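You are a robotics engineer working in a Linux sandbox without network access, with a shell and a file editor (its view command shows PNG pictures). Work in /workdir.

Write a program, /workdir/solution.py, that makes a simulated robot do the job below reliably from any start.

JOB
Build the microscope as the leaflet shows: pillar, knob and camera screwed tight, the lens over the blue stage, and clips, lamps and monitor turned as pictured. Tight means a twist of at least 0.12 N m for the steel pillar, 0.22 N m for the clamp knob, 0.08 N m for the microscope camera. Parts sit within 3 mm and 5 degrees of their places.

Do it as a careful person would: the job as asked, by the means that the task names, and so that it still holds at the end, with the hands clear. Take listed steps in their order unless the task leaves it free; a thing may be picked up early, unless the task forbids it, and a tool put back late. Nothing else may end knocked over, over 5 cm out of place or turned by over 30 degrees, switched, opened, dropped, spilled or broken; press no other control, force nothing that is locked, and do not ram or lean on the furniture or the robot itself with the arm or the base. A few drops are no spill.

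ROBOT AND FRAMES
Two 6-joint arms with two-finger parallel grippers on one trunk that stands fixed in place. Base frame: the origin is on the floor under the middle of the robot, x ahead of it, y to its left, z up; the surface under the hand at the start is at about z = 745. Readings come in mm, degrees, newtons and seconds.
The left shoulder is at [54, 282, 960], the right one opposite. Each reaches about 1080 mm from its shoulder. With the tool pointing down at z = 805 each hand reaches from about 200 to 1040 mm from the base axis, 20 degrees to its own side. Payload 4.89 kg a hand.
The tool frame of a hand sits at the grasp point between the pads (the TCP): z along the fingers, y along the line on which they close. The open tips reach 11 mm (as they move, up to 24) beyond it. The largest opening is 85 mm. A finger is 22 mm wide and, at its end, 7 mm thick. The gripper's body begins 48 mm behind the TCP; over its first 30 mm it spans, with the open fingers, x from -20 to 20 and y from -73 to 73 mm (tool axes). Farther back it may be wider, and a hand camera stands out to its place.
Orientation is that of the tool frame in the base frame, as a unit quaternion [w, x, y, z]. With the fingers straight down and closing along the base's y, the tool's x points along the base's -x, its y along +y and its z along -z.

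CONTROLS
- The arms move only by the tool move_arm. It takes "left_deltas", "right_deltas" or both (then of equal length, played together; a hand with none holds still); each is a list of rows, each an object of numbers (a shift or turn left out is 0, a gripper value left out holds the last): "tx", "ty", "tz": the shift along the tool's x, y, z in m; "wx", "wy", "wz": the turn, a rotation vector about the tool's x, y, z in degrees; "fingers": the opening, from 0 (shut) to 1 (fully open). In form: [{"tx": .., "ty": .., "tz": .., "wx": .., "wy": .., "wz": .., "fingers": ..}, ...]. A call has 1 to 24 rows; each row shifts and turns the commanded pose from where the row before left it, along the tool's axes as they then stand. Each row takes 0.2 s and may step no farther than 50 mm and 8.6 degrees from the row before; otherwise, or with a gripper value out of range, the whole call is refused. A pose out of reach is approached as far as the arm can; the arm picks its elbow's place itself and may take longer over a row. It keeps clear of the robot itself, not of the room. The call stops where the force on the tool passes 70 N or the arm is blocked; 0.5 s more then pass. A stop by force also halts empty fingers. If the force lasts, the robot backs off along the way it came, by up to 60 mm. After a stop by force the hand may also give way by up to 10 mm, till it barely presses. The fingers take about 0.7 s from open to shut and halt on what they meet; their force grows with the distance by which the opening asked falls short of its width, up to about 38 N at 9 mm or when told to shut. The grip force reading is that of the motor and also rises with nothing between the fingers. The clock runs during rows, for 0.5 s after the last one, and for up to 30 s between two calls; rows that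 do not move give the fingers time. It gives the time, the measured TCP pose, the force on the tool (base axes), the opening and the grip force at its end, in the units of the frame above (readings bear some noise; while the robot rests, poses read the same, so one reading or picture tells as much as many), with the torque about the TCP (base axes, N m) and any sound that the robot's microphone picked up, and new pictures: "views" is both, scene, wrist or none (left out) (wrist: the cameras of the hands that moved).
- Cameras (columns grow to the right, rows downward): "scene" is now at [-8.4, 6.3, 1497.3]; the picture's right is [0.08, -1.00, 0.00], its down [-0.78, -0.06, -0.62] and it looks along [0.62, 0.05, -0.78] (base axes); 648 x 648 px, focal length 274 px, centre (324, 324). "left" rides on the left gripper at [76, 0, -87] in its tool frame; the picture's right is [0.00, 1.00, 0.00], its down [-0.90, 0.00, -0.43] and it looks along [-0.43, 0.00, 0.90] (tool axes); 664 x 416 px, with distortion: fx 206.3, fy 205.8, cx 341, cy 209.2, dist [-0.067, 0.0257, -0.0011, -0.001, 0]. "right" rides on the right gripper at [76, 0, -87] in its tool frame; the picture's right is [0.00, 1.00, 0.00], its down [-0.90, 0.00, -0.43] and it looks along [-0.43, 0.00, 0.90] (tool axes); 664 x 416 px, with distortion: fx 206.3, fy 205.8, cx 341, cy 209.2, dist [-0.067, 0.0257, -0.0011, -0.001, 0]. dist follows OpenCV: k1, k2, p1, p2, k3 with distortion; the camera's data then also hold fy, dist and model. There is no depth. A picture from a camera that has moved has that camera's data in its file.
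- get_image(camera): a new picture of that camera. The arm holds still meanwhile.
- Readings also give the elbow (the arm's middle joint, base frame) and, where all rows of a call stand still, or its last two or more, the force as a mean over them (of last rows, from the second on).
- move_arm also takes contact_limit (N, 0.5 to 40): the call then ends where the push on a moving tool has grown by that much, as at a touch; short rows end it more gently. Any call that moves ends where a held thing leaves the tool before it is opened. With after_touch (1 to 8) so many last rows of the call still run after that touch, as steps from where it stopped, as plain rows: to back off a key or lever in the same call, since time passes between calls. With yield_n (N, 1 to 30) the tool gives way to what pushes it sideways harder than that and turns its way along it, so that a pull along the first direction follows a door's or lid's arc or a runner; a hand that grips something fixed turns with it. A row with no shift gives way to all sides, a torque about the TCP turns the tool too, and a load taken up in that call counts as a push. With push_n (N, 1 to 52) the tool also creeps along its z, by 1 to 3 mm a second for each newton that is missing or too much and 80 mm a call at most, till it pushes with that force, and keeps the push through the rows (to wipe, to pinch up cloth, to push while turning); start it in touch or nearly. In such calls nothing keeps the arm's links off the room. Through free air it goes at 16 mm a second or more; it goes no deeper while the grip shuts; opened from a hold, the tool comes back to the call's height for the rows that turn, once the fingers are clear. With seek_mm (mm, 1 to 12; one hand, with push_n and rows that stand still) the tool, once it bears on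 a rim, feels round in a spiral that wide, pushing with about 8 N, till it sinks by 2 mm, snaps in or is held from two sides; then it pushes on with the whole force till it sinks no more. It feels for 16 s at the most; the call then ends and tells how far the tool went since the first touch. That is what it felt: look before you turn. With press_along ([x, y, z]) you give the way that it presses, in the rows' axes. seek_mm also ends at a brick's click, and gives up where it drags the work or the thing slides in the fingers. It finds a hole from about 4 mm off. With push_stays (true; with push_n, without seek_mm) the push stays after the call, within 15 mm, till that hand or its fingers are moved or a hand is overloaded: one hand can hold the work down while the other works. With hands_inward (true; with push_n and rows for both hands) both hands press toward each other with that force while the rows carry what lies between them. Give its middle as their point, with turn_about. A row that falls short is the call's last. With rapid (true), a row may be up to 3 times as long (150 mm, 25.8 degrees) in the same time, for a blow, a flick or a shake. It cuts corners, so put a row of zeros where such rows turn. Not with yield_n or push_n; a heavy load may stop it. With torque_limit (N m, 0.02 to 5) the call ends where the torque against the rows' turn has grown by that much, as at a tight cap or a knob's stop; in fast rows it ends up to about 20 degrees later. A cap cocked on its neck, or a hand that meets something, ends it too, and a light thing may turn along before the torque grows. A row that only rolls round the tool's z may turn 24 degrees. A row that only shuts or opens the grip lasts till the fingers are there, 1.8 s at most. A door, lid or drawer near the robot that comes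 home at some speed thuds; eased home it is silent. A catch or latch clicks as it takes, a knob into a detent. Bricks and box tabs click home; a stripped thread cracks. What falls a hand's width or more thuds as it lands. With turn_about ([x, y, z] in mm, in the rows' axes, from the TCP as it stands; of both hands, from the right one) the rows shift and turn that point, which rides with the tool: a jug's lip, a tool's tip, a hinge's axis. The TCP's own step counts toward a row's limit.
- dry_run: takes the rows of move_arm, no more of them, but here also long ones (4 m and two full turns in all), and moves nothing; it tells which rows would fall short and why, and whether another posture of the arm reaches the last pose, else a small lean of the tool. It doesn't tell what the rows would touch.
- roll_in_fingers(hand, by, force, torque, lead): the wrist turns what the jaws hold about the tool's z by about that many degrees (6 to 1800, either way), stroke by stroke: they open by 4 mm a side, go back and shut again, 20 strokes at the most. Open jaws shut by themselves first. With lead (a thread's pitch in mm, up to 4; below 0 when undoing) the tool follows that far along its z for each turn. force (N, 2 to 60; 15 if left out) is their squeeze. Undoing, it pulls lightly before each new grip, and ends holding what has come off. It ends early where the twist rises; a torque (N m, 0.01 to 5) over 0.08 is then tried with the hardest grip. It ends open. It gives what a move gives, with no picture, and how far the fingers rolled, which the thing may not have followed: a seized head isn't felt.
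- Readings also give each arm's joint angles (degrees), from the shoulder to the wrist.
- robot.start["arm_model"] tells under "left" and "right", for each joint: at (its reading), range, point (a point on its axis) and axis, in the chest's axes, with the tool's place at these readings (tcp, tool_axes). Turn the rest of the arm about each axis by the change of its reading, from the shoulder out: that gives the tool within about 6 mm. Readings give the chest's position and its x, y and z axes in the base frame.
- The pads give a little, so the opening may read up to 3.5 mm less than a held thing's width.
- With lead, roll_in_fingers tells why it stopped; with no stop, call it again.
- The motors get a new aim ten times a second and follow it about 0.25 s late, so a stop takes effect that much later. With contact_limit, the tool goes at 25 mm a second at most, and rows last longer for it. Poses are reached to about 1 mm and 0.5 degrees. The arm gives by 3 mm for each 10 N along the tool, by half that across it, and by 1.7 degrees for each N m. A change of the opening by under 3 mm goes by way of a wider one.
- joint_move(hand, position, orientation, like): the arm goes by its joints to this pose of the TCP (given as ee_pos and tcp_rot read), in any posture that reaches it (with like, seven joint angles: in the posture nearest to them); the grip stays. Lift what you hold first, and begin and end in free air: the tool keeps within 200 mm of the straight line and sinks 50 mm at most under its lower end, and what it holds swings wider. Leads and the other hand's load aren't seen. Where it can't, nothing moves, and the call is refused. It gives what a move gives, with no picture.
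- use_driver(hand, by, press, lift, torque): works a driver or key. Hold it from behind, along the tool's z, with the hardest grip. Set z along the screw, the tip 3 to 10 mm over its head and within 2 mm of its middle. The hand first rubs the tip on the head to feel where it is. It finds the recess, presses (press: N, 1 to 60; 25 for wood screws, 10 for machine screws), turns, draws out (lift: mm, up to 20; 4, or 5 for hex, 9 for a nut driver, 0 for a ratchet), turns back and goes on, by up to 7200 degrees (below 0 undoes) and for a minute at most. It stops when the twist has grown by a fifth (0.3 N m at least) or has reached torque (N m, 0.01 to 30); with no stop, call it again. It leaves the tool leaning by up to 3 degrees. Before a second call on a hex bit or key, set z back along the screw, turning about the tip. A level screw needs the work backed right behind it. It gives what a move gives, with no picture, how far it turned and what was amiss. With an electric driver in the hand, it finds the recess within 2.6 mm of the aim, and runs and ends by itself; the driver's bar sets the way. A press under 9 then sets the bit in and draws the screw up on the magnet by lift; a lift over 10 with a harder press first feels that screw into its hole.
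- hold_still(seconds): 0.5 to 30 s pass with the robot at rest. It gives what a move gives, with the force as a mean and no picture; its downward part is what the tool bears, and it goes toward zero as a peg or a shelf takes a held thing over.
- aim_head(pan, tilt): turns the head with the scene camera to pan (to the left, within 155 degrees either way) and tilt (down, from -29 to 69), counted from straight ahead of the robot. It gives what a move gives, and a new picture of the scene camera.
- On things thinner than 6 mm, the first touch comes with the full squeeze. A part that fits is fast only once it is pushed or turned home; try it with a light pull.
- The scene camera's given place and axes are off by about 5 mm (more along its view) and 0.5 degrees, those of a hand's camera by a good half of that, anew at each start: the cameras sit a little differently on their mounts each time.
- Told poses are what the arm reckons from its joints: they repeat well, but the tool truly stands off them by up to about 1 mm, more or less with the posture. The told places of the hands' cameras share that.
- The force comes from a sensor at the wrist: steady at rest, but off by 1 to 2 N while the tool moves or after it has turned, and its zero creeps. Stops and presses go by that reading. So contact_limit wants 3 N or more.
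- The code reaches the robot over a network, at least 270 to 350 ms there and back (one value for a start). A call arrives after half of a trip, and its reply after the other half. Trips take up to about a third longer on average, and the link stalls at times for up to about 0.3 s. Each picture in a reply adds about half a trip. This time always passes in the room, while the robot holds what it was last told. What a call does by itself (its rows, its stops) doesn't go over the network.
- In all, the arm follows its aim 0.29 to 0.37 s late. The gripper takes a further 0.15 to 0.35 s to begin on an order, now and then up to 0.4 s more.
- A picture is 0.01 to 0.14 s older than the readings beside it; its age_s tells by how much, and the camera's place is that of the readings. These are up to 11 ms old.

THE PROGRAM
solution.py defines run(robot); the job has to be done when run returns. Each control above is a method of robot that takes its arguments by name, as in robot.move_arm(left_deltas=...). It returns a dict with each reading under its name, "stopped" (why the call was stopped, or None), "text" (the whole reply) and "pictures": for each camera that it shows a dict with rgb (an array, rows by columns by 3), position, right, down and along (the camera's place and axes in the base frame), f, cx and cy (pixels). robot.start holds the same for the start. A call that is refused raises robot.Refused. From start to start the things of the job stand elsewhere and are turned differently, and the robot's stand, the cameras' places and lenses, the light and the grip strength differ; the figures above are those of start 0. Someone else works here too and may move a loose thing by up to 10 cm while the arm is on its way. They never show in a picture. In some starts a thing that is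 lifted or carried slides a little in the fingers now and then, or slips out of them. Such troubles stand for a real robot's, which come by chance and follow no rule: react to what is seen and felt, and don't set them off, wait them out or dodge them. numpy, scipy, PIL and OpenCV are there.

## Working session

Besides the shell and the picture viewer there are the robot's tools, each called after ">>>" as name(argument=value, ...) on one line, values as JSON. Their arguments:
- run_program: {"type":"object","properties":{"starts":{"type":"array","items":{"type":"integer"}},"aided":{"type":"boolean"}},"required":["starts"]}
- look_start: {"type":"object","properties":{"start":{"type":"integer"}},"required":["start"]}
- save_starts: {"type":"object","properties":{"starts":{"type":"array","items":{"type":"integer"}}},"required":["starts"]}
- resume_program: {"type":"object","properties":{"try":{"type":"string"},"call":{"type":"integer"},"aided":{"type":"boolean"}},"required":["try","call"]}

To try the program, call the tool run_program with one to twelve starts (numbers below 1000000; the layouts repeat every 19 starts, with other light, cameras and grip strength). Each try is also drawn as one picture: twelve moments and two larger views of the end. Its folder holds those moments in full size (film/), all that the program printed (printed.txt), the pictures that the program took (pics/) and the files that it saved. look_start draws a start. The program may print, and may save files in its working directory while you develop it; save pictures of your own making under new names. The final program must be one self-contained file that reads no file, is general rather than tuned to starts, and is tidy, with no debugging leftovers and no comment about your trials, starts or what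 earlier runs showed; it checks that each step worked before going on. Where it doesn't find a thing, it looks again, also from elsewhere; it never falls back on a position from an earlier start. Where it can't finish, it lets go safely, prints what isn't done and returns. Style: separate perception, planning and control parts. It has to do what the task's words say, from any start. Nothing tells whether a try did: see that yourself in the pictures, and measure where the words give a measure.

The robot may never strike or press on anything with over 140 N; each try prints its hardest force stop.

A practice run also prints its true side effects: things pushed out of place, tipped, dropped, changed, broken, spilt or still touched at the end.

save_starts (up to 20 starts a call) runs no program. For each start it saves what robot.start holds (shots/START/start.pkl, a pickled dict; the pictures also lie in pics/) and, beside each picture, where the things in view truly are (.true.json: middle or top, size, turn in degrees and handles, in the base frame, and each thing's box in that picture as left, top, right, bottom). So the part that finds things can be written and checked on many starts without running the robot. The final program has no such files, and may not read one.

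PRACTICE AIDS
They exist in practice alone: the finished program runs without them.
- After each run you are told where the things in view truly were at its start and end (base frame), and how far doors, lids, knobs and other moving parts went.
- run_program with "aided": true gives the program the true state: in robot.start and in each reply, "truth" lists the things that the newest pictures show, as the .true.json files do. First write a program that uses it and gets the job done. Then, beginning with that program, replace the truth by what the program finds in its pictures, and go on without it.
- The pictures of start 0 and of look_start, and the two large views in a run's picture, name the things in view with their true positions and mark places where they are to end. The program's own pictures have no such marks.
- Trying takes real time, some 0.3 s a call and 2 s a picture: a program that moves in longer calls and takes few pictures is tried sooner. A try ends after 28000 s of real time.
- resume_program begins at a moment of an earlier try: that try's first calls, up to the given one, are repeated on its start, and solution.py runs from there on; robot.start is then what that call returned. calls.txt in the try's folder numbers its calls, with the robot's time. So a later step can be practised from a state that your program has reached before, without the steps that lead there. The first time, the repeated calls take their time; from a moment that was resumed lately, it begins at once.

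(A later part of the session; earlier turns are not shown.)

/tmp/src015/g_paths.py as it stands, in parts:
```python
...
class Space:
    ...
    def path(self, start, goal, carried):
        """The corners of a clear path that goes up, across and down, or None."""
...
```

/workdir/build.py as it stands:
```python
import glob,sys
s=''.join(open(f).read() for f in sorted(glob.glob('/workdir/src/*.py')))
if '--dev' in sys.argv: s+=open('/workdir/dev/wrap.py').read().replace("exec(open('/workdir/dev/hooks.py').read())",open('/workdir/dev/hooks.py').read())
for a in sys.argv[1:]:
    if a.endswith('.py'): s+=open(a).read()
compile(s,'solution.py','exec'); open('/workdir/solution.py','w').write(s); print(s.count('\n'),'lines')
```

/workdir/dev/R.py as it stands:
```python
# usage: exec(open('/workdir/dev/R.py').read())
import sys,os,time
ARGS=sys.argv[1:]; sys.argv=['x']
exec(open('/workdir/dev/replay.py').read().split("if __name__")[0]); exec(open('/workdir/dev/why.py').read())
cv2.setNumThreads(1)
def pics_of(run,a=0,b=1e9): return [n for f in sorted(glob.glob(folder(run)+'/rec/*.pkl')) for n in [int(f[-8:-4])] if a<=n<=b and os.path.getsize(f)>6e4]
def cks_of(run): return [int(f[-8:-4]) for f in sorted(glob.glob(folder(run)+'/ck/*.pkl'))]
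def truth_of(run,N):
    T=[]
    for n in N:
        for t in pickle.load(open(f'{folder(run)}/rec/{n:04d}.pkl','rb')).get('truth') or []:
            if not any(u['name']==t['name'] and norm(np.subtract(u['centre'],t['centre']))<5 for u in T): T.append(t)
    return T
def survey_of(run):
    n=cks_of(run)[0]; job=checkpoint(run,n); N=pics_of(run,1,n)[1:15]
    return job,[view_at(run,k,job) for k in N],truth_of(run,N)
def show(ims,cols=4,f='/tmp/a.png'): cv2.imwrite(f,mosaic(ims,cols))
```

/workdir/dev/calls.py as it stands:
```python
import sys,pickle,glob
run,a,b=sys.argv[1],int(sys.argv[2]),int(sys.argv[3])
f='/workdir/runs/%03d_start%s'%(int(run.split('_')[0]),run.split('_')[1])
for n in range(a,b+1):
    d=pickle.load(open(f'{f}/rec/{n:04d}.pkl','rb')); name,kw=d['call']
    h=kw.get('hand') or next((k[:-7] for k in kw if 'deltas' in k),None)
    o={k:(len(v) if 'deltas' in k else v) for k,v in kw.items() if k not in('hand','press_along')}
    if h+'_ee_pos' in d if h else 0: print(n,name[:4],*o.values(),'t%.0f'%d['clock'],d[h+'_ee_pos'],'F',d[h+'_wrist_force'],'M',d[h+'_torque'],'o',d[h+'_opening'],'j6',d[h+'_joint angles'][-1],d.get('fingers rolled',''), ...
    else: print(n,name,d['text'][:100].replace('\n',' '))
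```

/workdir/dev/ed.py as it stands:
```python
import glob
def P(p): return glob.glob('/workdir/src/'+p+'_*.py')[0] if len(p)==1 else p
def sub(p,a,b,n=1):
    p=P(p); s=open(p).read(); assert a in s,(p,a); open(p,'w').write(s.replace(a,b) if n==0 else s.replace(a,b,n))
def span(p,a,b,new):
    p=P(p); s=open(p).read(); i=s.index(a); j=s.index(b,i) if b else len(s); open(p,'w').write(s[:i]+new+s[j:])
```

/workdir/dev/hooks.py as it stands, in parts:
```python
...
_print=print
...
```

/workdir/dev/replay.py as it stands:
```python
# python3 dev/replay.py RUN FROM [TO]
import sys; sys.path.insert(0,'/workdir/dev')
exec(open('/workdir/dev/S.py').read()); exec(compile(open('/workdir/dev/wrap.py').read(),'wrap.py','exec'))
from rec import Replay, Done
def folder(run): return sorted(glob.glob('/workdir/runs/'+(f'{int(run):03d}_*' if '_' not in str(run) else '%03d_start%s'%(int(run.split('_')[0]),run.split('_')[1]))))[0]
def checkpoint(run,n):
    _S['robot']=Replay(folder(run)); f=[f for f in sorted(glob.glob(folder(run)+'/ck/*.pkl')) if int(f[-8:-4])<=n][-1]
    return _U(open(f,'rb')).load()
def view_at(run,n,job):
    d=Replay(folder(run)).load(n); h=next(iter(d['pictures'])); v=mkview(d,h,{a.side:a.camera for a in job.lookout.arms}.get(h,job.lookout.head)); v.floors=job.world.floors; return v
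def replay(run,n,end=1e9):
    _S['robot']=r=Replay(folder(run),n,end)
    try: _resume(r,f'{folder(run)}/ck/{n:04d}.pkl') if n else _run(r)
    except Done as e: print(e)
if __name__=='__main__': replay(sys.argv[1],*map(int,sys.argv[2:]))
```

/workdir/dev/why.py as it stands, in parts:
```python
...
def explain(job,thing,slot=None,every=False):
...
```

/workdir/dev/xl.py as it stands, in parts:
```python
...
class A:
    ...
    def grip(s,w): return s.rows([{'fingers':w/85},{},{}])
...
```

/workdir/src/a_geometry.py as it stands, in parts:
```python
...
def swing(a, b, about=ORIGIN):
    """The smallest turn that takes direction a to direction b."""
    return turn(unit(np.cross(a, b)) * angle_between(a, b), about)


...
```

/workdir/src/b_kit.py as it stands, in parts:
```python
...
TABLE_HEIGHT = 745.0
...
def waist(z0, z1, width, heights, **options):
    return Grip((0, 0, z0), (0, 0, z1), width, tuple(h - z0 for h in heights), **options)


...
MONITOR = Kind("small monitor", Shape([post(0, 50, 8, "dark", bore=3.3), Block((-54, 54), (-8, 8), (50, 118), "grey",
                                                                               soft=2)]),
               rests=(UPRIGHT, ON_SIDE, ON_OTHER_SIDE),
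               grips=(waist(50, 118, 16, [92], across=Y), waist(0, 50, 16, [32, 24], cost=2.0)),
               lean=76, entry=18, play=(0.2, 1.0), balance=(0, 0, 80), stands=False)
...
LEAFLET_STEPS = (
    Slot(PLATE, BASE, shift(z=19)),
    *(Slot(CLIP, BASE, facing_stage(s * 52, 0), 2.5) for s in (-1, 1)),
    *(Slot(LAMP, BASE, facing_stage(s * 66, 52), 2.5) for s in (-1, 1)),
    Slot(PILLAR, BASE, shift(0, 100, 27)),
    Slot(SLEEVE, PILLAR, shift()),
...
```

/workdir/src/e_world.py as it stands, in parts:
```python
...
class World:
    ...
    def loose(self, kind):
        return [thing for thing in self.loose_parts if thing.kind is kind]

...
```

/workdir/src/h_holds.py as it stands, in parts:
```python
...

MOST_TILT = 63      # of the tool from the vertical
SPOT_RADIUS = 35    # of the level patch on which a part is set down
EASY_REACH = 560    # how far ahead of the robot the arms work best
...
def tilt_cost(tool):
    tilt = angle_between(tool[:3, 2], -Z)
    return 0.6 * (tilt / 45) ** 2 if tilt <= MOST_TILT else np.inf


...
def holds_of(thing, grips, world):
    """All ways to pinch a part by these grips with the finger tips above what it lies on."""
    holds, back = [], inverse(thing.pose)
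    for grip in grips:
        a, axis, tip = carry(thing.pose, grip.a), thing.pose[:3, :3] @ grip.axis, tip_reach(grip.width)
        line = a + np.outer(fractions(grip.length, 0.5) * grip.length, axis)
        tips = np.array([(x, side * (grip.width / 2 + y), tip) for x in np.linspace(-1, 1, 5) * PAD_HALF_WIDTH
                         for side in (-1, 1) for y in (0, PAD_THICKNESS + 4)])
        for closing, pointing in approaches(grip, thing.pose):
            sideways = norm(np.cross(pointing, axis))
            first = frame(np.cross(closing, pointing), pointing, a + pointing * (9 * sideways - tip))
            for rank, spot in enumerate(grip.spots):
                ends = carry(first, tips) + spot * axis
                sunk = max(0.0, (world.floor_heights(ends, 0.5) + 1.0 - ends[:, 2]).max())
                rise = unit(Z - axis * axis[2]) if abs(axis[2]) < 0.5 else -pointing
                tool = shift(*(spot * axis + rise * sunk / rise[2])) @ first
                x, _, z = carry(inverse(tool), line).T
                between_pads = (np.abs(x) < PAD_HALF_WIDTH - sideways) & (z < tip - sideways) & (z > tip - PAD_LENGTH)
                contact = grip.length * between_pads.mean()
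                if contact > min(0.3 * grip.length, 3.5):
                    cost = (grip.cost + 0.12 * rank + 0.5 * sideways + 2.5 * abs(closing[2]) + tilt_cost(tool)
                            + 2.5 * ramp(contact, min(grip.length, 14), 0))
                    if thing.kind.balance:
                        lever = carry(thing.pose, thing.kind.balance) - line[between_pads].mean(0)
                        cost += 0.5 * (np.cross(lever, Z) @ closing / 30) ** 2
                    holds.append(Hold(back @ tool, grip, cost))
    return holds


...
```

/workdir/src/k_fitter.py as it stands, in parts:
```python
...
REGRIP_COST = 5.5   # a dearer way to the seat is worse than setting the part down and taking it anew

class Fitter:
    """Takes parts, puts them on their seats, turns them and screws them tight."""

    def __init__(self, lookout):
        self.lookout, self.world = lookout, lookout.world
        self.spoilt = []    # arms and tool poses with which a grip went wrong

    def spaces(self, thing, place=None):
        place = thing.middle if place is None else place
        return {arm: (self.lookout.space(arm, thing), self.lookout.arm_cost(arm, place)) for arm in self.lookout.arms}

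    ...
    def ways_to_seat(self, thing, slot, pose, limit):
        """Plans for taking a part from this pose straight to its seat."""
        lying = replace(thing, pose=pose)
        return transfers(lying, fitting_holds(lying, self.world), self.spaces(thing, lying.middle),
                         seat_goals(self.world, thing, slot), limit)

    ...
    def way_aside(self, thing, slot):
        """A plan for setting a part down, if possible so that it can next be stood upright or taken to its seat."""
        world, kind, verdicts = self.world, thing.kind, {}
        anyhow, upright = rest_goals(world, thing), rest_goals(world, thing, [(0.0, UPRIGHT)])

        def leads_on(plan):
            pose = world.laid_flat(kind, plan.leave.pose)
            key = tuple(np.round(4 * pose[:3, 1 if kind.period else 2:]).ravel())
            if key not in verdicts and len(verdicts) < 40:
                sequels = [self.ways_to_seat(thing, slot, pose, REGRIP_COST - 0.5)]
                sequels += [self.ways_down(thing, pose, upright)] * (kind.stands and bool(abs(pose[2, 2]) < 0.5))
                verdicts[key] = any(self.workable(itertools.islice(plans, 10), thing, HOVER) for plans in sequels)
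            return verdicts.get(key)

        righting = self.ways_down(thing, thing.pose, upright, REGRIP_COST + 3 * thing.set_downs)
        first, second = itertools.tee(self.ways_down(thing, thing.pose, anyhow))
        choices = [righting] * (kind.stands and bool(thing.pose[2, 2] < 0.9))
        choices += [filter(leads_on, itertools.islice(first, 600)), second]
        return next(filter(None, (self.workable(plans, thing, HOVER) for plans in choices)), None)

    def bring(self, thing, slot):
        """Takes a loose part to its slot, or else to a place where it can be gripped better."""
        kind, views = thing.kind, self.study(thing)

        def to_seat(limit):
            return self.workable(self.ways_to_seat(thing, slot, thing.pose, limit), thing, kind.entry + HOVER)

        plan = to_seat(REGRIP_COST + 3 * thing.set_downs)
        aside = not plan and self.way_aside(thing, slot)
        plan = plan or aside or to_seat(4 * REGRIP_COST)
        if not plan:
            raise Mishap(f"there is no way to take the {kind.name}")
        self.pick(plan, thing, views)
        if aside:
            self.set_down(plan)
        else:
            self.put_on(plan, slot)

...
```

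```bash
cd /workdir; cat src/f_*.py src/g_*.py
```

```text
# ======================================================================================
# Planning: the arm's kinematics
# ======================================================================================

class Kinematics:
    """Closed-form postures of a six-joint arm with an offset wrist, elbow up.

    The last joint is counted as a roll: anticlockwise as seen from behind the tool.
    """

    def __init__(self, model, chest):
        points = np.array(model["point"])[[0, 1, 3, 4, 5, 6]] + chest
        axes = np.array(model["axis"])[[0, 1, 3, 4, 5, 6]]
        tcp, side = np.array(model["tcp"]) + chest, axes[1]
        self.limits = np.array(model["range"])[[0, 1, 3, 4, 5, 6]] + np.outer([3, 3, 3, 3, 3, -2], [1, -1])
        self.limits[1, 0], self.limits[2, 1] = -56, 154     # folded further, the arm meets the trunk or itself
        self.foot = points[0]
        self.upper = norm(np.cross(points[2] - points[1], side))
        self.fore = norm(np.cross(points[3] - points[2], side))
        self.aside = (points[4] - self.foot) @ side
        self.wrist = abs((tcp - points[3]) @ axes[4])
        self.hand = abs((tcp - points[4]) @ axes[5])

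    def wrist_axes(self, position, z):
        """The wrist's centre, the forward and sideways axes of the arm's plane, and the fifth joint's axis."""
        centre = position - self.hand * z
        out = centre - self.foot
        bearing = np.arctan2(out[1], out[0]) - np.arcsin(np.clip(self.aside / norm(out[:2]), -1, 1))
        forward = np.array([np.cos(bearing), np.sin(bearing), 0])
        side = np.array([-forward[1], forward[0], 0])
        return centre, forward, side, unit(np.cross(z, side))

    def rolled(self, position, z, roll):
        return frame(-self.wrist_axes(position, z)[3], z, position) @ turn(-roll * Z)

    def roll_of(self, pose):
        return heading(-self.wrist_axes(pose[:3, 3], pose[:3, 2])[3] @ pose[:3, :2])

    def links(self, pose):
        """Balls (centre, radius) that cover forearm and wrist; None if the pose is out of reach."""
        z = pose[:3, 2]
        centre, forward, side, fifth = self.wrist_axes(pose[:3, 3], z)
        knuckle = centre - self.wrist * fifth
        ahead, above = (knuckle - self.foot) @ forward, knuckle[2] - self.foot[2]
        cosine = (ahead ** 2 + above ** 2 - self.upper ** 2 - self.fore ** 2) / (2 * self.upper * self.fore)
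        if not abs(cosine) < 0.97 or abs(z @ side) > 0.93:
            return None
        bend = np.arccos(cosine)
        lean = np.arctan2(ahead, above) - np.arctan2(self.fore * np.sin(bend), self.upper + self.fore * cosine)
        pitch = lean + bend + np.arctan2(fifth[2], fifth @ forward)
        joints = np.r_[heading(forward), np.degrees([lean, bend, pitch, np.arccos(z @ side)]), self.roll_of(pose)]
        if (joints < self.limits[:, 0]).any() or (joints > self.limits[:, 1]).any():
            return None
        elbow = self.foot + self.upper * (np.sin(lean) * forward + np.cos(lean) * Z)
        heel = knuckle - self.aside * side
        links = [(elbow, heel, 78, 10), (heel, knuckle, 62, 5), (knuckle - 15 * fifth, centre, 62, 5),
                 (centre - 10 * z, centre + 60 * z, 62, 4)]
        return np.vstack([np.linspace([*a, radius], [*b, radius], count) for a, b, radius, count in links])

    def route(self, start, goal, step, angle=7.0):
        """Poses along the straight line to the goal, closer together at both ends.

        The tool turns the way that keeps the last joint in range.
        """
        first, last = self.roll_of(start), self.roll_of(goal)
        tilt = rotvec_of(swing(start[:3, 2], goal[:3, 2]))
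        pan = angle_between(*(self.wrist_axes(pose[:3, 3], pose[:3, 2])[3] for pose in (start, goal)))
        count = int(max(gap(start, goal)[0] / step, (abs(last - first) + norm(tilt) + pan) / angle)) + 1
        shares = np.r_[0.15, 0.45, np.arange(1, count), count - 0.45, count - 0.15, count] / count
        return [self.rolled(start[:3, 3] + t * (goal[:3, 3] - start[:3, 3]), turn(t * tilt)[:3, :3] @ start[:3, 2],
                            first + t * (last - first)) for t in shares]


# ======================================================================================
# Planning: free space, paths and viewpoints
# ======================================================================================

ROOMY = 12.0        # clearance beyond which more is no better
WALL_GAP = 24       # how far the arm may reach over the table's far and left edges, where the walls are
CEILING = TABLE_HEIGHT + 430


def pointing_down(position, yaw=0.0):
    return shift(*position) @ turn(yaw * Z) @ POINTING_DOWN


def risen(pose):
    """The pose, raised above the things on the table."""
    return shift(z=np.clip(TABLE_HEIGHT + 230 - pose[2, 3], 1, 160)) @ pose


def balls(points, radius):
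    return np.column_stack([points, np.broadcast_to(radius, len(points))])


@lru_cache(maxsize=None)
def hand_balls(opening):
    """The hand's skin in the tool's frame, with a margin that grows from the finger tips to the wrist."""
    points = np.vstack([gripper_shape(opening).skin, WRIST.skin])
    points = points[(points[:, 2] > -25) | (np.arange(len(points)) % 3 == 0)]
    return balls(points, 5 * ramp(points[:, 2], -10, -110))


class Space:
    """The free space for one arm: above the table, off the walls and between the bodies."""

    def __init__(self, kinematics, table, bodies):
        self.kinematics, self.table = kinematics, table
        self.boxes = [(body, skin.min(0), skin.max(0)) for body in bodies for skin in [body.skin()]]

    def room_for(self, points, radii):
        local = carry(inverse(self.table.pose), points)
        walls = self.table.shape.high[:2] + WALL_GAP
        room = min(ROOMY, *((free - radii).min() for free in (local[:, 2], *(walls - local[:, :2]).T)))
        lows, highs = points.T - radii, points.T + radii
        lowest, highest = lows.min(1), highs.max(1)
        for body, low, high in self.boxes:
            if np.maximum(low - highest, lowest - high).max() < room:
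                near = ((highs > low[:, None] - room) & (lows < high[:, None] + room)).all(0)
                room = (body.distance(points[near]) - radii[near]).min(initial=room)
        return room

    def room(self, tool, carried):
        """The least clearance of the arm and of the balls that its tool carries."""
        links = self.kinematics.links(tool)
        if links is None:
            return -np.inf
        return min(self.room_for(links[:, :3], links[:, 3]), self.room_for(carry(tool, carried[:, :3]), carried[:, 3]))

    def is_clear(self, corners, carried, margin, leaving=False):
        """Whether the way by these corners keeps the margin; when leaving a tight place, it may gain it bit by bit."""
        at_start = min(self.room(corners[0], carried) - 0.6, 0.5 * margin) if leaving else margin
        for a, b in zip(corners, corners[1:]):
            for pose in self.kinematics.route(a, b, 8 if leaving else 16, 12):
                gained = 0.012 * margin * max(0.0, norm(pose[:3, 3] - corners[0][:3, 3]) - 25)
                if not self.room(pose, carried) > min(margin, at_start + gained):
                    return False
        return True

    def way_out(self, tool, carried, *margins):
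        """Corners from the pose to one from which the tool can rise: itself, or a step aside from what overhangs."""
        steps = [(0, -length * tool[:3, 2]) for length in (35, 80)]
        steps += [(rise, carry(turn(bearing * Z), (length, 0, rise)))
                  for rise in (22, 5) for length in (35, 80) for bearing in range(0, 360, 45)]
        ways = [[tool]] + [[tool, shift(z=rise) @ tool, shift(*step) @ tool] for rise, step in steps]
        return next((corners for margin in margins for corners in ways
                     if self.is_clear(corners + [risen(corners[-1])], carried, margin, leaving=True)), None)

    def crossings(self, start, goal):
        """Ways from above one pose to above another, lowest first: straight, by open air, or with the tool righted."""
        for height in np.arange(min(max(start[2, 3], goal[2, 3]), CEILING - 1), CEILING, 30):
            a, b = (shift(z=height - pose[2, 3]) @ pose for pose in (start, goal))
            open_air = pointing_down((max(self.table.pose[0, 3] - 170, 450), (a[1, 3] + b[1, 3]) / 2, height))
            righted = [self.kinematics.rolled(pose[:3, 3], -Z, self.kinematics.roll_of(pose)) for pose in (a, b)]
            yield [a, b]
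            yield [a, open_air, b]
            yield [risen(start), *righted, risen(goal)]
            yield [risen(start), open_air, risen(goal)]
        yield [risen(start), risen(goal)]

    def paths(self, start, goal, carried):
        """The corners of clear paths that go up, across and down. From a tight start they may graze."""
        back = self.way_out(goal, carried, 10, 3, 0.5)
        if out := back and self.way_out(start, carried, 10, 3, 0, -4):
            yield from (out[1:] + across + back[::-1] for margin in (10, 3)
                        for across in self.crossings(out[-1], back[-1]) if self.is_clear(across, carried, margin))


def viewpoints(space, carried, body, screens, eyes, start):
    """Poses of the tool for a close look at a body, best first: unhidden, near, and unlike the earlier eyes."""
    points, options = carry(body.pose, thinned(body.shape.skin, 23)), []
    for yaw, height, back in itertools.product(range(0, 360, 30), (75, 115, 165, 230, 300), (0, 45)):
        tool = pointing_down((*body.middle[:2], points[:, 2].max() + height), yaw) @ shift(x=-back)
        eye = carry(tool, HAND_CAMERA)
        hidden = np.any([other.hides(points, eye, -0.3) for other in screens], axis=0).mean()
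        alike = max((ramp(angle_between(eye - body.middle, other - body.middle), 45, 0) for other in eyes), default=0)
        rolling = abs(space.kinematics.roll_of(tool) - 0.7 * space.kinematics.roll_of(start))
        options.append((height / 150 + back / 200 + 4 * hidden + 2 * alike + rolling / 300, tool))
    return (tool for _, tool in sorted(options, key=lambda option: option[0])
            if abs(space.kinematics.roll_of(tool)) < 165 and space.room(tool, carried) >= ROOMY)
```

```bash
cd /workdir; sed -n 52,132p src/b_kit.py; cat dev/why.py | head -40; python3 dev/calls.py 23_79 826 832 | cut -c1-250;  python3 dev/calls.py 23_79 888 897 | cut -c1-250
```

```text
    `spots` are the places for the finger tips, in mm from a, best first. Flat faces are `across` a direction.
    `spares` tell by how much wider the fingers may open to get round it, best first.
    """
    a: tuple
    b: tuple
    width: int
    spots: tuple
    across: tuple = None
    cost: float = 0.0
    spares: tuple = (12, 7)

    def __post_init__(self):
        self.a, self.b = np.array(self.a, float), np.array(self.b, float)
        self.length, self.axis = norm(self.b - self.a), unit(self.b - self.a)


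def waist(z0, z1, width, heights, **options):
    return Grip((0, 0, z0), (0, 0, z1), width, tuple(h - z0 for h in heights), **options)


@dataclass
class Thread:
    """`torque` is the twist to give, safely above the one asked for; `press` keeps a loose host from spinning."""
    pitch: float
    torque: float
    press: float = 0.0


UPRIGHT, UPSIDE_DOWN = np.eye(4), turn(180 * X)
ON_SIDE, ON_OTHER_SIDE = turn(90 * X), turn(-90 * X)


@dataclass(eq=False)
class Kind:
    """A kind of thing. Its frame has z up as built, and its origin under its hub."""
    name: str
    shape: Shape
    rests: tuple = (UPRIGHT,)   # the ways it can lie on a flat surface
    period: float = 360.0       # it looks the same after this turn about z; 0 if round
    reversible: bool = False    # whether either end may be up
    grips: tuple = ()
    lean: float = 16.0          # how far from its axis the tool may point when fitting it
    entry: float = 0.0          # height above its seat at which it first meets its host
    proud: float = 0.0          # height above its seat down to which the hand can push it
    play: tuple = (0.15, 0.01)  # how far it shifts and tilts on its seat
    thread: Thread = None
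    balance: tuple = None       # its centre of mass, if it is heavy enough to swing in the fingers
    stands: bool = True         # whether it can stand upright without a peg
    twins: tuple = ()           # turns after which it looks much the same
    clarity: float = 1.0        # how plainly its edges show

    def spin_near(self, angle):
        """The turn about z, nearest to this angle, after which it looks the same."""
        return turn((angle - wrap(angle, self.period) if self.period else angle) * Z)


def board(half_width, pegs, rails=()):
    solids = [Block((-half_width, half_width), (-132.5, 132.5), (0, 10), "wood")]
    solids += [post(10, top, 3, at=(x, y)) for x, y, top in pegs]
    solids += [Block((x - 2.5, x + 2.5), (-92.5 - half, -92.5 + half), (10, 18)) for x, half in rails]
    return Shape(solids, 4.0)


def lamp_solids():
    neck = [(0, 0, 31), (0, 0, 61), (2.5, 0, 67), (13, 0, 76)]
    return [post(0, 26, 8, "dark", bore=3.4, rims="a"), post(26, 31, 8, "dark", end_radius=4, rims="b"),
            *(Rod(a, b, 3, "steel", rims="") for a, b in zip(neck, neck[1:])),
            Rod((14.3, 0, 75.4), (18, 0, 72), 3.5, end_radius=7.8, rims=""),
            Rod((18, 0, 72), (30, 0, 61), 7.8, "dark", rims="b")]


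TABLE = Kind("table", Shape([Block((-312, 312), (-625, 625), (-1, 0), "table")], 15.0), period=180)
LEAFLET = Kind("leaflet", Shape([Block((0, 300), (-210, 210), (-2, 0), "white", pose=turn(-62 * Y)),
                                 Block((0, 193), (-210, 210), (0, 3)),
                                 Block((0, 270), (-210, 210), (0, 2), pose=shift(193) @ turn(-101 * Y))], 8.0))
PEG_BOARD = Kind("peg board", board(110, [(x, y, 28) for x in (-85, 20) for y in (-22.5, 42.5)] + [(-10, 109.5, 28)],
                                    [(-70, 18), (-40, 18), (41, 9), (59, 9)]), period=180)
PARTS_BOARD = Kind("parts board", board(120, [(-85, 97.5, 22)]), period=180)
BASE = Kind("base", Shape([
    Block((-85, 85), (-78.7, 127.2), (3, 19), "white", soft=2.7, corner=16), post(19, 21.4, 33, bore=29.5),
    post(19, 27, 20, at=(0, 100)), post(27, 39, 4, at=(0, 100)),
from collections import Counter
def why(space,part,hold):
    tool, shut = part.pose @ hold.tool, hand_balls(hold.width)
    if not np.isfinite(tilt_cost(tool)): return 'tilt'
    if part.distance(carry(tool, shut[:, :3])).min() < -1.2: return 'self'
    L=space.kinematics.links(tool)
    if abs(space.kinematics.roll_of(tool)) > 160: return 'roll'
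    if L is None: return 'ik'
    for nm,(P,R) in dict(links=(L[:,:3],L[:,3]),hand=(carry(tool,shut[:,:3]),shut[:,3])).items():
        if space.room_for(P,R)<GRAZING:
            if Space(space.kinematics,space.table,[]).room_for(P,R)<GRAZING: return nm+(' table' if (P[:,2]-R).min()<746 else ' wall')
            return nm+' '+min(((b.distance(P)-R).min(),getattr(getattr(b,'kind',None),'name','hand')) for b,_,_ in space.boxes)[1]
    return 'ok' if station(space,part,hold) else 'open'
def explain(job,thing,slot=None,every=False):
    W=job.world; k=thing.kind
    holds=holds_of(thing,k.grips,W) if every else fitting_holds(thing,W); sp=job.fitter.spaces(thing)
    print(k.name,thing.middle,'z',thing.pose[:3,2],'x',thing.pose[:3,0],len(holds),'holds; base',W.base.pose[:3,3],round(heading(W.base.pose[:3,0])),'table',W.table.pose[:3,3])
    for arm in sp:
        R=[why(sp[arm][0],thing,h) for h in holds]
        print(' ',arm.side,dict(Counter(R)))
        good=[h for h,r in zip(holds,R) if r=='ok']
        print('   good',[(round(h.lean),h.width,round(h.cost,1)) for h in sorted(good,key=lambda h:h.cost)][:8])
        if slot:
            g=seat_goals(W,thing,slot); print('   seat',dict(Counter(why(sp[arm][0],thing.at(p),h) for h in good for c,p in g(arm,h))))
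    if slot:
        for i,p in zip(range(4),transfers(thing,holds,sp,g)): print('   ',_plan(p),round(heading((inverse(W.seat(slot))@p.leave.pose)[:3,0])))
826 move 8 4 t2431 [673.0, 374.7, 870.8] F [0.2, -1.3, -0.2] M [0.18, 0.02, -0.01] o 27.6 j6 81.7  
827 move 5 t2433 [672.9, 374.7, 870.9] F [-0.4, -1.3, -0.1] M [0.2, -0.07, 0.0] o 15.9 j6 81.7  
828 move 1 t2435 [672.9, 374.7, 870.9] F [-0.3, -1.6, -0.1] M [0.22, -0.05, 0.01] o 15.9 j6 81.7  
829 move 12 t2438 [672.8, 375.1, 894.5] F [-0.8, -1.2, -1.8] M [0.18, -0.13, -0.02] o 15.9 j6 81.6  
830 dry_run every row is in reach
831 move 17 t2443 [668.5, 173.5, 1054.5] F [-0.8, -0.2, -1.7] M [0.02, -0.1, -0.01] o 15.9 j6 97.6  
832 move 2 t2444 [668.4, 173.6, 1054.8] F [-0.1, -0.8, -0.3] M [0.13, 0.0, -0.02] o 22.5 j6 97.6   heard: thud
888 move 24 5.0 t2586 [784.9, 440.1, 780.0] F [1.1, 1.0, -0.4] M [-0.11, 0.07, -0.11] o 28.5 j6 -11.6  
889 move 8 4 t2589 [793.1, 440.2, 771.5] F [-0.7, -0.9, 0.1] M [0.09, -0.06, 0.08] o 28.5 j6 -11.4  
890 move 5 t2591 [793.1, 440.2, 771.5] F [-0.2, -0.7, 0.4] M [0.08, 0.07, 0.06] o 16.8 j6 -11.4  
891 move 1 t2592 [793.1, 440.2, 771.5] F [-0.1, -0.4, 1.7] M [0.06, 0.05, 0.02] o 16.8 j6 -11.4  
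892 move 12 t2596 [793.0, 439.9, 795.7] F [-0.2, -0.6, -0.5] M [0.09, 0.02, 0.03] o 16.8 j6 -11.4  
893 dry_run every row is in reach
894 move 24 t2602 [743.1, 278.9, 976.6] F [1.0, 0.7, 0.1] M [0.0, 0.13, -0.04] o 16.8 j6 30.5  
895 move 22 t2607 [663.9, 25.1, 976.3] F [1.5, -1.1, -0.4] M [0.16, 0.06, 0.11] o 16.8 j6 96.9  
896 move 1 wrist t2609 [664.0, 25.2, 976.3] F [1.5, -1.0, -0.9] M [0.11, 0.06, 0.12] o 16.8 j6 96.9  
897 move 6 t2612 [665.1, 24.3, 975.9] F [0.7, -1.1, 0.1] M [0.21, -0.03, 0.21] o 16.8 j6 97.0  
```

```bash
cd /workdir; cp -r src /tmp/src_before_monitor; cat > /tmp/ed1.py <<'EOF'
import sys; sys.path.insert(0,'/workdir/dev')
from ed import *
sub('h','MOST_TILT = 63      # of the tool from the vertical\n','MOST_TILT = 63      # of the tool from the vertical, near the table\nMOST_TILT_ALOFT = 77\n')
sub('h','''    return 0.6 * (tilt / 45) ** 2 if tilt <= MOST_TILT else np.inf''','''    most = MOST_TILT_ALOFT if tool[2, 3] > TABLE_HEIGHT + 130 else MOST_TILT
    return 0.6 * (tilt / 45) ** 2 if tilt <= most else np.inf''')
sub('h','min(grip.length, 14), 0))','min(grip.length, grip.firm), 0))')
sub('b','''    spares: tuple = (12, 7)
''','''    spares: tuple = (12, 7)
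    firm: float = 14.0
''')
sub('b','''    `spares` tell by how much wider the fingers may open to get round it, best first.
''','''    `spares` tell by how much wider the fingers may open to get round it, best first. With a length of `firm`
    between the pads, the part does not swing.
''')
sub('b','waist(0, 50, 16, [32, 24], cost=2.0)','waist(0, 50, 16, [35, 32, 24], cost=1.0, firm=23)')
sub('k','''                sequels = [self.ways_to_seat(thing, slot, pose, REGRIP_COST - 0.5)]''','''                sequels = [self.ways_to_seat(thing, slot, pose, budget(thing) - 0.5)]''')
sub('k','upright, REGRIP_COST + 3 * thing.set_downs)','upright, budget(thing))')
sub('k','to_seat(REGRIP_COST + 3 * thing.set_downs)','to_seat(budget(thing))')
sub('k','''

class Fitter:''','''

def budget(thing):
    """What a way to the seat may cost: the more, the more often the part has been set down already."""
    return REGRIP_COST + 3 * thing.set_downs


class Fitter:''')
EOF
python3 /tmp/ed1.py; python3 build.py --dev
cat > /tmp/t1.py <<'EOF'
exec(open('/workdir/dev/R.py').read())
for n in (844,872,907,934):
    job=checkpoint('23_79',n); th=job.world.loose(MONITOR)[0]
    _print(n,th.set_downs); 
    globals()['print']=_print
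    explain(job,th,LEAFLET_STEPS[-1])
EOF
OMP_NUM_THREADS=1 python3 /tmp/t1.py 2>&1 | cut -c1-220
```

```text
2680 lines
Traceback (most recent call last):
  File "/tmp/t1.py", line 3, in <module>
    job=checkpoint('23_79',n); th=job.world.loose(MONITOR)[0]
  File "<string>", line 8, in checkpoint
AttributeError: Can't get attribute 'Refused' on <module '__main__' from '/tmp/t1.py'>
```

```bash
cd /workdir; sed -i 's/^cv2.setNumThreads(1)$/cv2.setNumThreads(1)\nclass Refused(Exception): pass/' dev/R.py; OMP_NUM_THREADS=1 python3 /tmp/t1.py 2>&1 | cut -c1-220
```

```text
844 0
small monitor [630.5 205.4 767.5] z [-0.4  0.9 -0.1] x [-0.9 -0.4 -0. ] 80 holds; base [567.9  89.3 744.9] -92 table [662.7  96.2 745. ]
  left {'self': 48, 'open': 22, 'hand spot lamp': 4, 'ok': 6}
   good [(75, 16, np.float64(3.0)), (75, 16, np.float64(3.0)), (75, 16, np.float64(3.3)), (75, 16, np.float64(3.3)), (75, 16, np.float64(3.9)), (75, 16, np.float64(3.9))]
   seat {'roll': 45, 'links spot lamp': 9, 'ik': 55, 'links hand': 6, 'links leaflet': 9, 'links microscope camera': 15, 'hand clamp knob': 2, 'hand microscope camera': 3}
  right {'self': 48, 'ik': 20, 'links microscope camera': 12}
   good []
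   seat {}
872 1
small monitor [770.4 441.  753. ] z [-1.  0.  0.] x [-0. -1.  0.] 72 holds; base [567.9  89.3 744.9] -92 table [662.7  96.2 745. ]
  left {'self': 54, 'open': 3, 'ok': 6, 'roll': 9}
   good [(75, 16, np.float64(2.9)), (75, 16, np.float64(3.2)), (75, 16, np.float64(3.8)), (60, 16, np.float64(4.0)), (60, 16, np.float64(4.6)), (45, 16, np.float64(4.9))]
   seat {'hand microscope camera': 7, 'links microscope camera': 11, 'ok': 4, 'open': 6, 'ik': 62, 'links leaflet': 11, 'roll': 25, 'links hand': 9, 'hand clamp knob': 6, 'links spot lamp': 3}
  right {'self': 54, 'ik': 18}
   good []
   seat {}
    left lean45 w16 costs 4.9 0.0 0.3 open 28 28 90
    left lean45 w16 costs 4.9 0.0 0.0 open 28 28 -150
    left lean45 w16 costs 4.9 0.0 1.2 open 28 28 75
    left lean45 w16 costs 4.9 0.0 1.5 open 28 23 60
907 2
small monitor [710.4 521.  753. ] z [-0.5  0.9  0. ] x [-0.9 -0.5  0. ] 72 holds; base [567.9  89.3 744.9] -92 table [662.7  96.2 745. ]
  left {'self': 54, 'links wall': 12, 'ok': 6}
   good [(75, 16, np.float64(2.9)), (75, 16, np.float64(2.9)), (75, 16, np.float64(3.2)), (75, 16, np.float64(3.2)), (75, 16, np.float64(3.8)), (75, 16, np.float64(3.8))]
   seat {'roll': 45, 'links spot lamp': 9, 'ik': 57, 'links hand': 6, 'links leaflet': 9, 'hand microscope camera': 9, 'links microscope camera': 9}
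  right {'self': 54, 'ik': 18}
   good []
   seat {}
934 3
small monitor [710.4 521.  753. ] z [-0.5  0.9  0. ] x [-0.9 -0.5  0. ] 72 holds; base [567.9  89.3 744.9] -92 table [662.7  96.2 745. ]
  left {'self': 54, 'links wall': 12, 'ok': 6}
   good [(75, 16, np.float64(2.9)), (75, 16, np.float64(2.9)), (75, 16, np.float64(3.2)), (75, 16, np.float64(3.2)), (75, 16, np.float64(3.8)), (75, 16, np.float64(3.8))]
   seat {'roll': 45, 'links spot lamp': 9, 'ik': 57, 'links hand': 6, 'links leaflet': 9, 'hand microscope camera': 9, 'links microscope camera': 9}
  right {'self': 54, 'ik': 18}
   good []
   seat {}
```

```bash
cd /workdir; grep -n "stands\|\.rests\|MONITOR" src/*.py | cut -c1-190; cat src/d_*.py | sed -n 1,178p
```

```text
src/b_kit.py:101:    stands: bool = True         # whether it can stand upright without a peg
src/b_kit.py:150:            lean=66, entry=17.6, play=(0.25, 1.5), stands=False,
src/b_kit.py:181:MONITOR = Kind("small monitor", Shape([post(0, 50, 8, "dark", bore=3.3), Block((-54, 54), (-8, 8), (50, 118), "grey",
src/b_kit.py:185:               lean=76, entry=18, play=(0.2, 1.0), balance=(0, 0, 80), stands=False)
src/b_kit.py:186:SEARCH_ORDER = (MONITOR, FOCUS_ARM, CAMERA, PLATE, WASHER, LENS, SLEEVE, PILLAR, KNOB, LAMP, CLIP)
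src/b_kit.py:187:HOLDERS = {PEG_BOARD: (MONITOR, shift(-10, 109.5, 10)), PARTS_BOARD: (PILLAR, shift(-85, 97.5, 10))}
src/b_kit.py:215:    Slot(MONITOR, FOCUS_ARM, shift(78.5, 0, 13.8), 2.5))
src/d_search.py:152:    for rest in kind.rests:
src/d_search.py:178:    return [candidate for candidate, better in zip(found, rivals) if better <= max(3, len(kind.rests))][:count]
src/e_world.py:4:# Perception: what stands where
src/e_world.py:173:        rest = max(kind.rests, key=lambda r: r[2, :3] @ pose[2, :3])
src/e_world.py:218:        if kind is MONITOR and screen_faces_backward(thing, views, others):
src/e_world.py:227:        ranked = candidates(kind, evidence, (0, 10, 19), 7 + len(kind.rests))
src/e_world.py:259:        """A board looks alike both ways round, but for the part that stands on its peg."""
src/e_world.py:323:        """Refits a part of the assembly, and before it those that it stands on."""
src/h_holds.py:200:    rests = [(0.0, UPRIGHT)] * kind.stands + [(2.5 + 6 * kind.stands, thing.pose)] * (not thing.set_downs)
src/h_holds.py:204:    return rests + [(3.5 * kind.stands, rest) for rest in kind.rests if abs(rest[2, 2]) < 0.5]
src/k_fitter.py:77:                sequels += [self.ways_down(thing, pose, upright)] * (kind.stands and bool(abs(pose[2, 2]) < 0.5))
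src/k_fitter.py:83:        choices = [righting] * (kind.stands and bool(thing.pose[2, 2] < 0.9))
src/k_fitter.py:108:                     if other is not thing and other.kind is not MONITOR}
src/l_job.py:36:        """Whether a part stands upright on its seat, or at most so much above it."""


# ======================================================================================
# Perception: finding things by their colours
# ======================================================================================

def ramp(value, zero, one):
    return np.clip((value - zero) / (one - zero), 0, 1)


def level_grid(low, high, cell, z):
    x, y = np.meshgrid(np.arange(low[0], high[0], cell), np.arange(low[1], high[1], cell), indexing="ij")
    return np.stack([x, y, np.full(x.shape, z)], -1)


def learn_table_colour(views):
    """Takes the bluer part of what a camera shows of the work area as the table."""
    points = level_grid((350, -520), (850, 520), 12, TABLE_HEIGHT).reshape(-1, 3)
    rgb = np.vstack([sample(cv2.blur(v.rgb, (3, 3)), v.project(points)[None])[0][v.sees(points)] for v in views]) + 3.0
    blueness = rgb[:, 2] / rgb[:, 0]
    views[0].camera.table_colour = np.median(rgb[blueness > 0.87 * np.percentile(blueness, 85)], axis=0)


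def hull_of(view, points):
    points = points[(points - view.eye) @ view.pose[:3, 2] > 5]
    return [cv2.convexHull(view.project(points).round().astype(np.int32))] if len(points) > 2 else []


def blank_out(mask, view, bodies):
    for body in bodies:
        for skin in body.shape.skins:
            cv2.fillPoly(mask, hull_of(view, carry(body.pose, skin)), 0)
    return mask


def floor_labels(view):
    """Numbers each pixel by the floor whose top it looks at; 0 for their sides, the hand and the room beyond."""
    labels = np.full(view.rgb.shape[:2], not view.floors, np.uint8)
    for number, floor in enumerate(view.floors, 1):
        slab = floor.shape.solids[0]
        for level, label in ((-1, 0), (1, number)):
            rim = [view.project(carry(floor.pose, slab.rim(level))).round().astype(np.int32)]
            cv2.polylines(cv2.fillPoly(labels, rim, label), rim, True, 0, 3)
    return blank_out(labels, view, view.foreground)


def background(rgb, labels):
    """The median colour round each pixel on its own floor; a chequer of black and white keeps other pixels neutral."""
    small, result = rgb[::2, ::2], rgb.copy()
    chequer = (np.indices(small.shape[:2]).sum(0) % 2 * 255).astype(np.uint8)[..., None]
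    for label in range(1, labels.max() + 1):
        median = cv2.medianBlur(np.where(labels[::2, ::2, None] == label, small, chequer), 25)
        cv2.copyTo(cv2.resize(median, rgb.shape[1::-1]), np.uint8(labels == label), result)
    return result


@lru_cache(maxsize=20)
def colours_of(view):
    """For each named colour, a picture of how well each pixel matches it, from 0 to 255.

    Steel mirrors its surroundings, so it is known only by standing out from the floor.
    """
    smooth, labels = cv2.GaussianBlur(view.rgb, (0, 0), 0.8), floor_labels(view)

    def tones(rgb):
        rgb = (rgb + np.float32(3)) / view.camera.table_colour.astype(np.float32)
        red, green, blue = cv2.split(cv2.log(rgb))
        light = cv2.log(sum(cv2.split(rgb)) / 3)
        return light, blue - red - 0.15 * light, green - (red + blue) / 2

    light, cool, tint = tones(smooth)
    light_around, cool_around, _ = tones(background(smooth, labels))
    plain = ramp(np.abs(tint), 0.2, 0.1)
    black = ramp(light, -0.75, -1.1)
    grey = np.maximum(ramp(cool, -0.8, -0.62) * ramp(cool, -0.12, -0.28), black) * plain
    striking = np.where(labels, ramp(np.hypot(light - light_around, 2 * (cool - cool_around)), 0.12, 0.35), 0.5)
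    wood = ramp(np.abs(cool + 0.9), 0.3, 0.17) * plain * (1 - black)
    bare_board = wood * np.isin(labels, [n for n, floor in enumerate(view.floors, 1) if floor.kind in HOLDERS])
    maps = dict(table=ramp(np.abs(cool), 0.3, 0.15), wood=wood,
                grey=grey, white=grey * ramp(light, -0.3, 0.15), dark=grey * ramp(light, 0.45, -0.1),
                steel=striking * plain * ramp(light, -1.3, -0.7) * ramp(cool, -0.05, -0.2) * (1 - 0.7 * bare_board),
                red=ramp(tint, -0.1, -0.25), brass=ramp(tint, 0.12, 0.25), blue=ramp(cool, 0.2, 0.38))
    return {name: (255 * match).astype(np.uint8) for name, match in maps.items()}


def unexplained(view, known):
    """A mask of the pixels that should show a bare floor."""
    return cv2.erode(blank_out(np.uint8(255) * (floor_labels(view) > 0), view, known), np.ones((3, 3), np.uint8))


class Evidence:
    """Level maps over a part of the table of how far the views agree that a point shows a colour."""

    def __init__(self, views, low, high, cell, known=()):
        self.views, self.cell, self.low = views, cell, np.array(low[:2], float)
        self.coarse = level_grid(self.low + 3.5 * cell, np.add(high[:2], 8 * cell), 8 * cell, TABLE_HEIGHT)
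        self.size = 8 * np.array(self.coarse.shape[:2])
        self.masks = [unexplained(view, known) for view in views]
        self.layers, self.pictures = {}, {}

    def layer(self, colour, height):
        height = 2 * self.cell * round(height / (2 * self.cell))
        if colour not in self.pictures:
            self.pictures[colour] = [cv2.merge([colours_of(view)[colour] & mask, mask])
                                     for view, mask in zip(self.views, self.masks)]
        if (colour, height) not in self.layers:
            points, total = self.coarse + height * Z, np.zeros((*self.size, 2), np.float32)
            for view, picture in zip(self.views, self.pictures[colour]):
                near = np.minimum(300 / np.linalg.norm(points - view.eye, axis=-1), 1.3) ** 3
                weight = np.maximum(near, 0.2 / len(self.views) ** 2) * ((points - view.eye) @ view.pose[:3, 2] > 30)
                pixels, weight = (cv2.resize(m.astype(np.float32), self.size[::-1].tolist())
                                  for m in (view.project(points), np.dstack([weight, weight])))
                total += cv2.remap(picture, pixels, None, cv2.INTER_LINEAR) * weight
            self.layers[colour, height] = (255 * (total[..., 0] + 1.5) / (total[..., 1] + 6)).astype(np.uint8)
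        return self.layers[colour, height]


def laid(kind, rest):
    """The pose of a part that lies this way on the plane z = 0, with its middle over the origin."""
    return shift(*-carry(rest, kind.shape.middle)[:2], -carry(rest, kind.shape.skin)[:, 2].min()) @ rest


def thinned(rows, count):
    return rows[np.linspace(0, len(rows), min(count, len(rows)), endpoint=False).astype(int)]


def template(kind, pose, margin):
    """Probes (colour, point, weight): points of the part that show a colour, and points beside it that don't."""
    above = carry(inverse(pose), [1, 2, 1e5])
    up, inside, beside = unit(above), [], []
    for solid in (solid for solid in kind.shape.solids if solid.colour):
        shape = Shape([solid], margin)
        points, tangents = shape.outline(above)
        out = margin * unit(np.cross(tangents, up))
        points, out = np.vstack([points, points]), np.vstack([out, -out])
        free = ~shape.hides(points + out - 300 * up, above, margin / 2)
        free &= kind.shape.distance(points + out) > margin / 2
        chosen = thinned(np.flatnonzero(free), int(2.2 * np.sqrt(free.sum())) + 1)
        within = (points - 0.7 * out)[chosen]
        within += margin * unit(shape.middle - within) * (shape.distance(within) > -1)[:, None]
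        inside += [(solid.colour, p) for p in within]
        beside += [(solid.colour, p) for p in (points + 1.3 * out)[chosen]]
        if isinstance(solid, Rod):
            inside += [(solid.colour, solid.a + t * (solid.b - solid.a)) for t in fractions(solid.length, 14, 0)]
    return [(colour, carry(pose, point), sign / len(probes))
            for sign, probes in ((1, inside), (-0.8, beside)) for colour, point in probes]


def candidates(kind, evidence, lifts, count):
    """Rough poses at which the colours fit the kind best, with their scores."""
    cell, found = evidence.cell, []
    for rest in kind.rests:
        pose = laid(kind, rest)
        probes = template(kind, pose, 1.6 * cell)
        border = int(max(norm(point[:2]) for _, point, _ in probes) / cell) + 2
        period = kind.period if abs(rest[2, 2]) > 0.99 else 180 if kind.reversible else 360
        yaws = np.linspace(0, period, max(1, int(np.radians(period) * min(border, 24) / 2.5)), endpoint=False)
        best, choice = np.full(evidence.size, -1, np.float32), np.zeros(evidence.size, np.int16)
        options = list(itertools.product(lifts, yaws))
        padded = lru_cache(None)(lambda colour, z: np.pad(evidence.layer(colour, z), border, constant_values=64))
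        for index, (lift, yaw) in enumerate(options):
            sums = np.zeros((2, *evidence.size), np.uint16)
            cells = np.round(carry(turn(yaw * Z), [point for _, point, _ in probes]) / cell).astype(int) + border
            for (colour, point, weight), (i, j, _) in zip(probes, cells):
                layer = padded(colour, 2 * cell * round((point[2] + lift) / (2 * cell)))
                sums[int(weight < 0)] += layer[i:i + evidence.size[0], j:j + evidence.size[1]]
            score = sums[0] * np.float32(probes[0][2] / 255) + sums[1] * np.float32(probes[-1][2] / 255)
            choice[score > best] = index
            best = np.maximum(best, score)
        peaks = np.argwhere((best == cv2.dilate(best, np.ones((5, 5), np.uint8))) & (best > 0.12))
        for peak in peaks[np.argsort(-best[tuple(peaks.T)])[:count]]:
            lift, yaw = options[choice[tuple(peak)]]
            place = shift(*(evidence.low + peak * cell), TABLE_HEIGHT + lift)
            found.append((float(best[tuple(peak)]), place @ turn(yaw * Z) @ pose))
    found.sort(key=lambda candidate: -candidate[0])
    middles = np.array([carry(pose, kind.shape.middle) for _, pose in found])
    rivals = [(np.linalg.norm(middles[:i] - middles[i], axis=1) < kind.shape.reach).sum() for i in range(len(found))]
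    return [candidate for candidate, better in zip(found, rivals) if better <= max(3, len(kind.rests))][:count]
```

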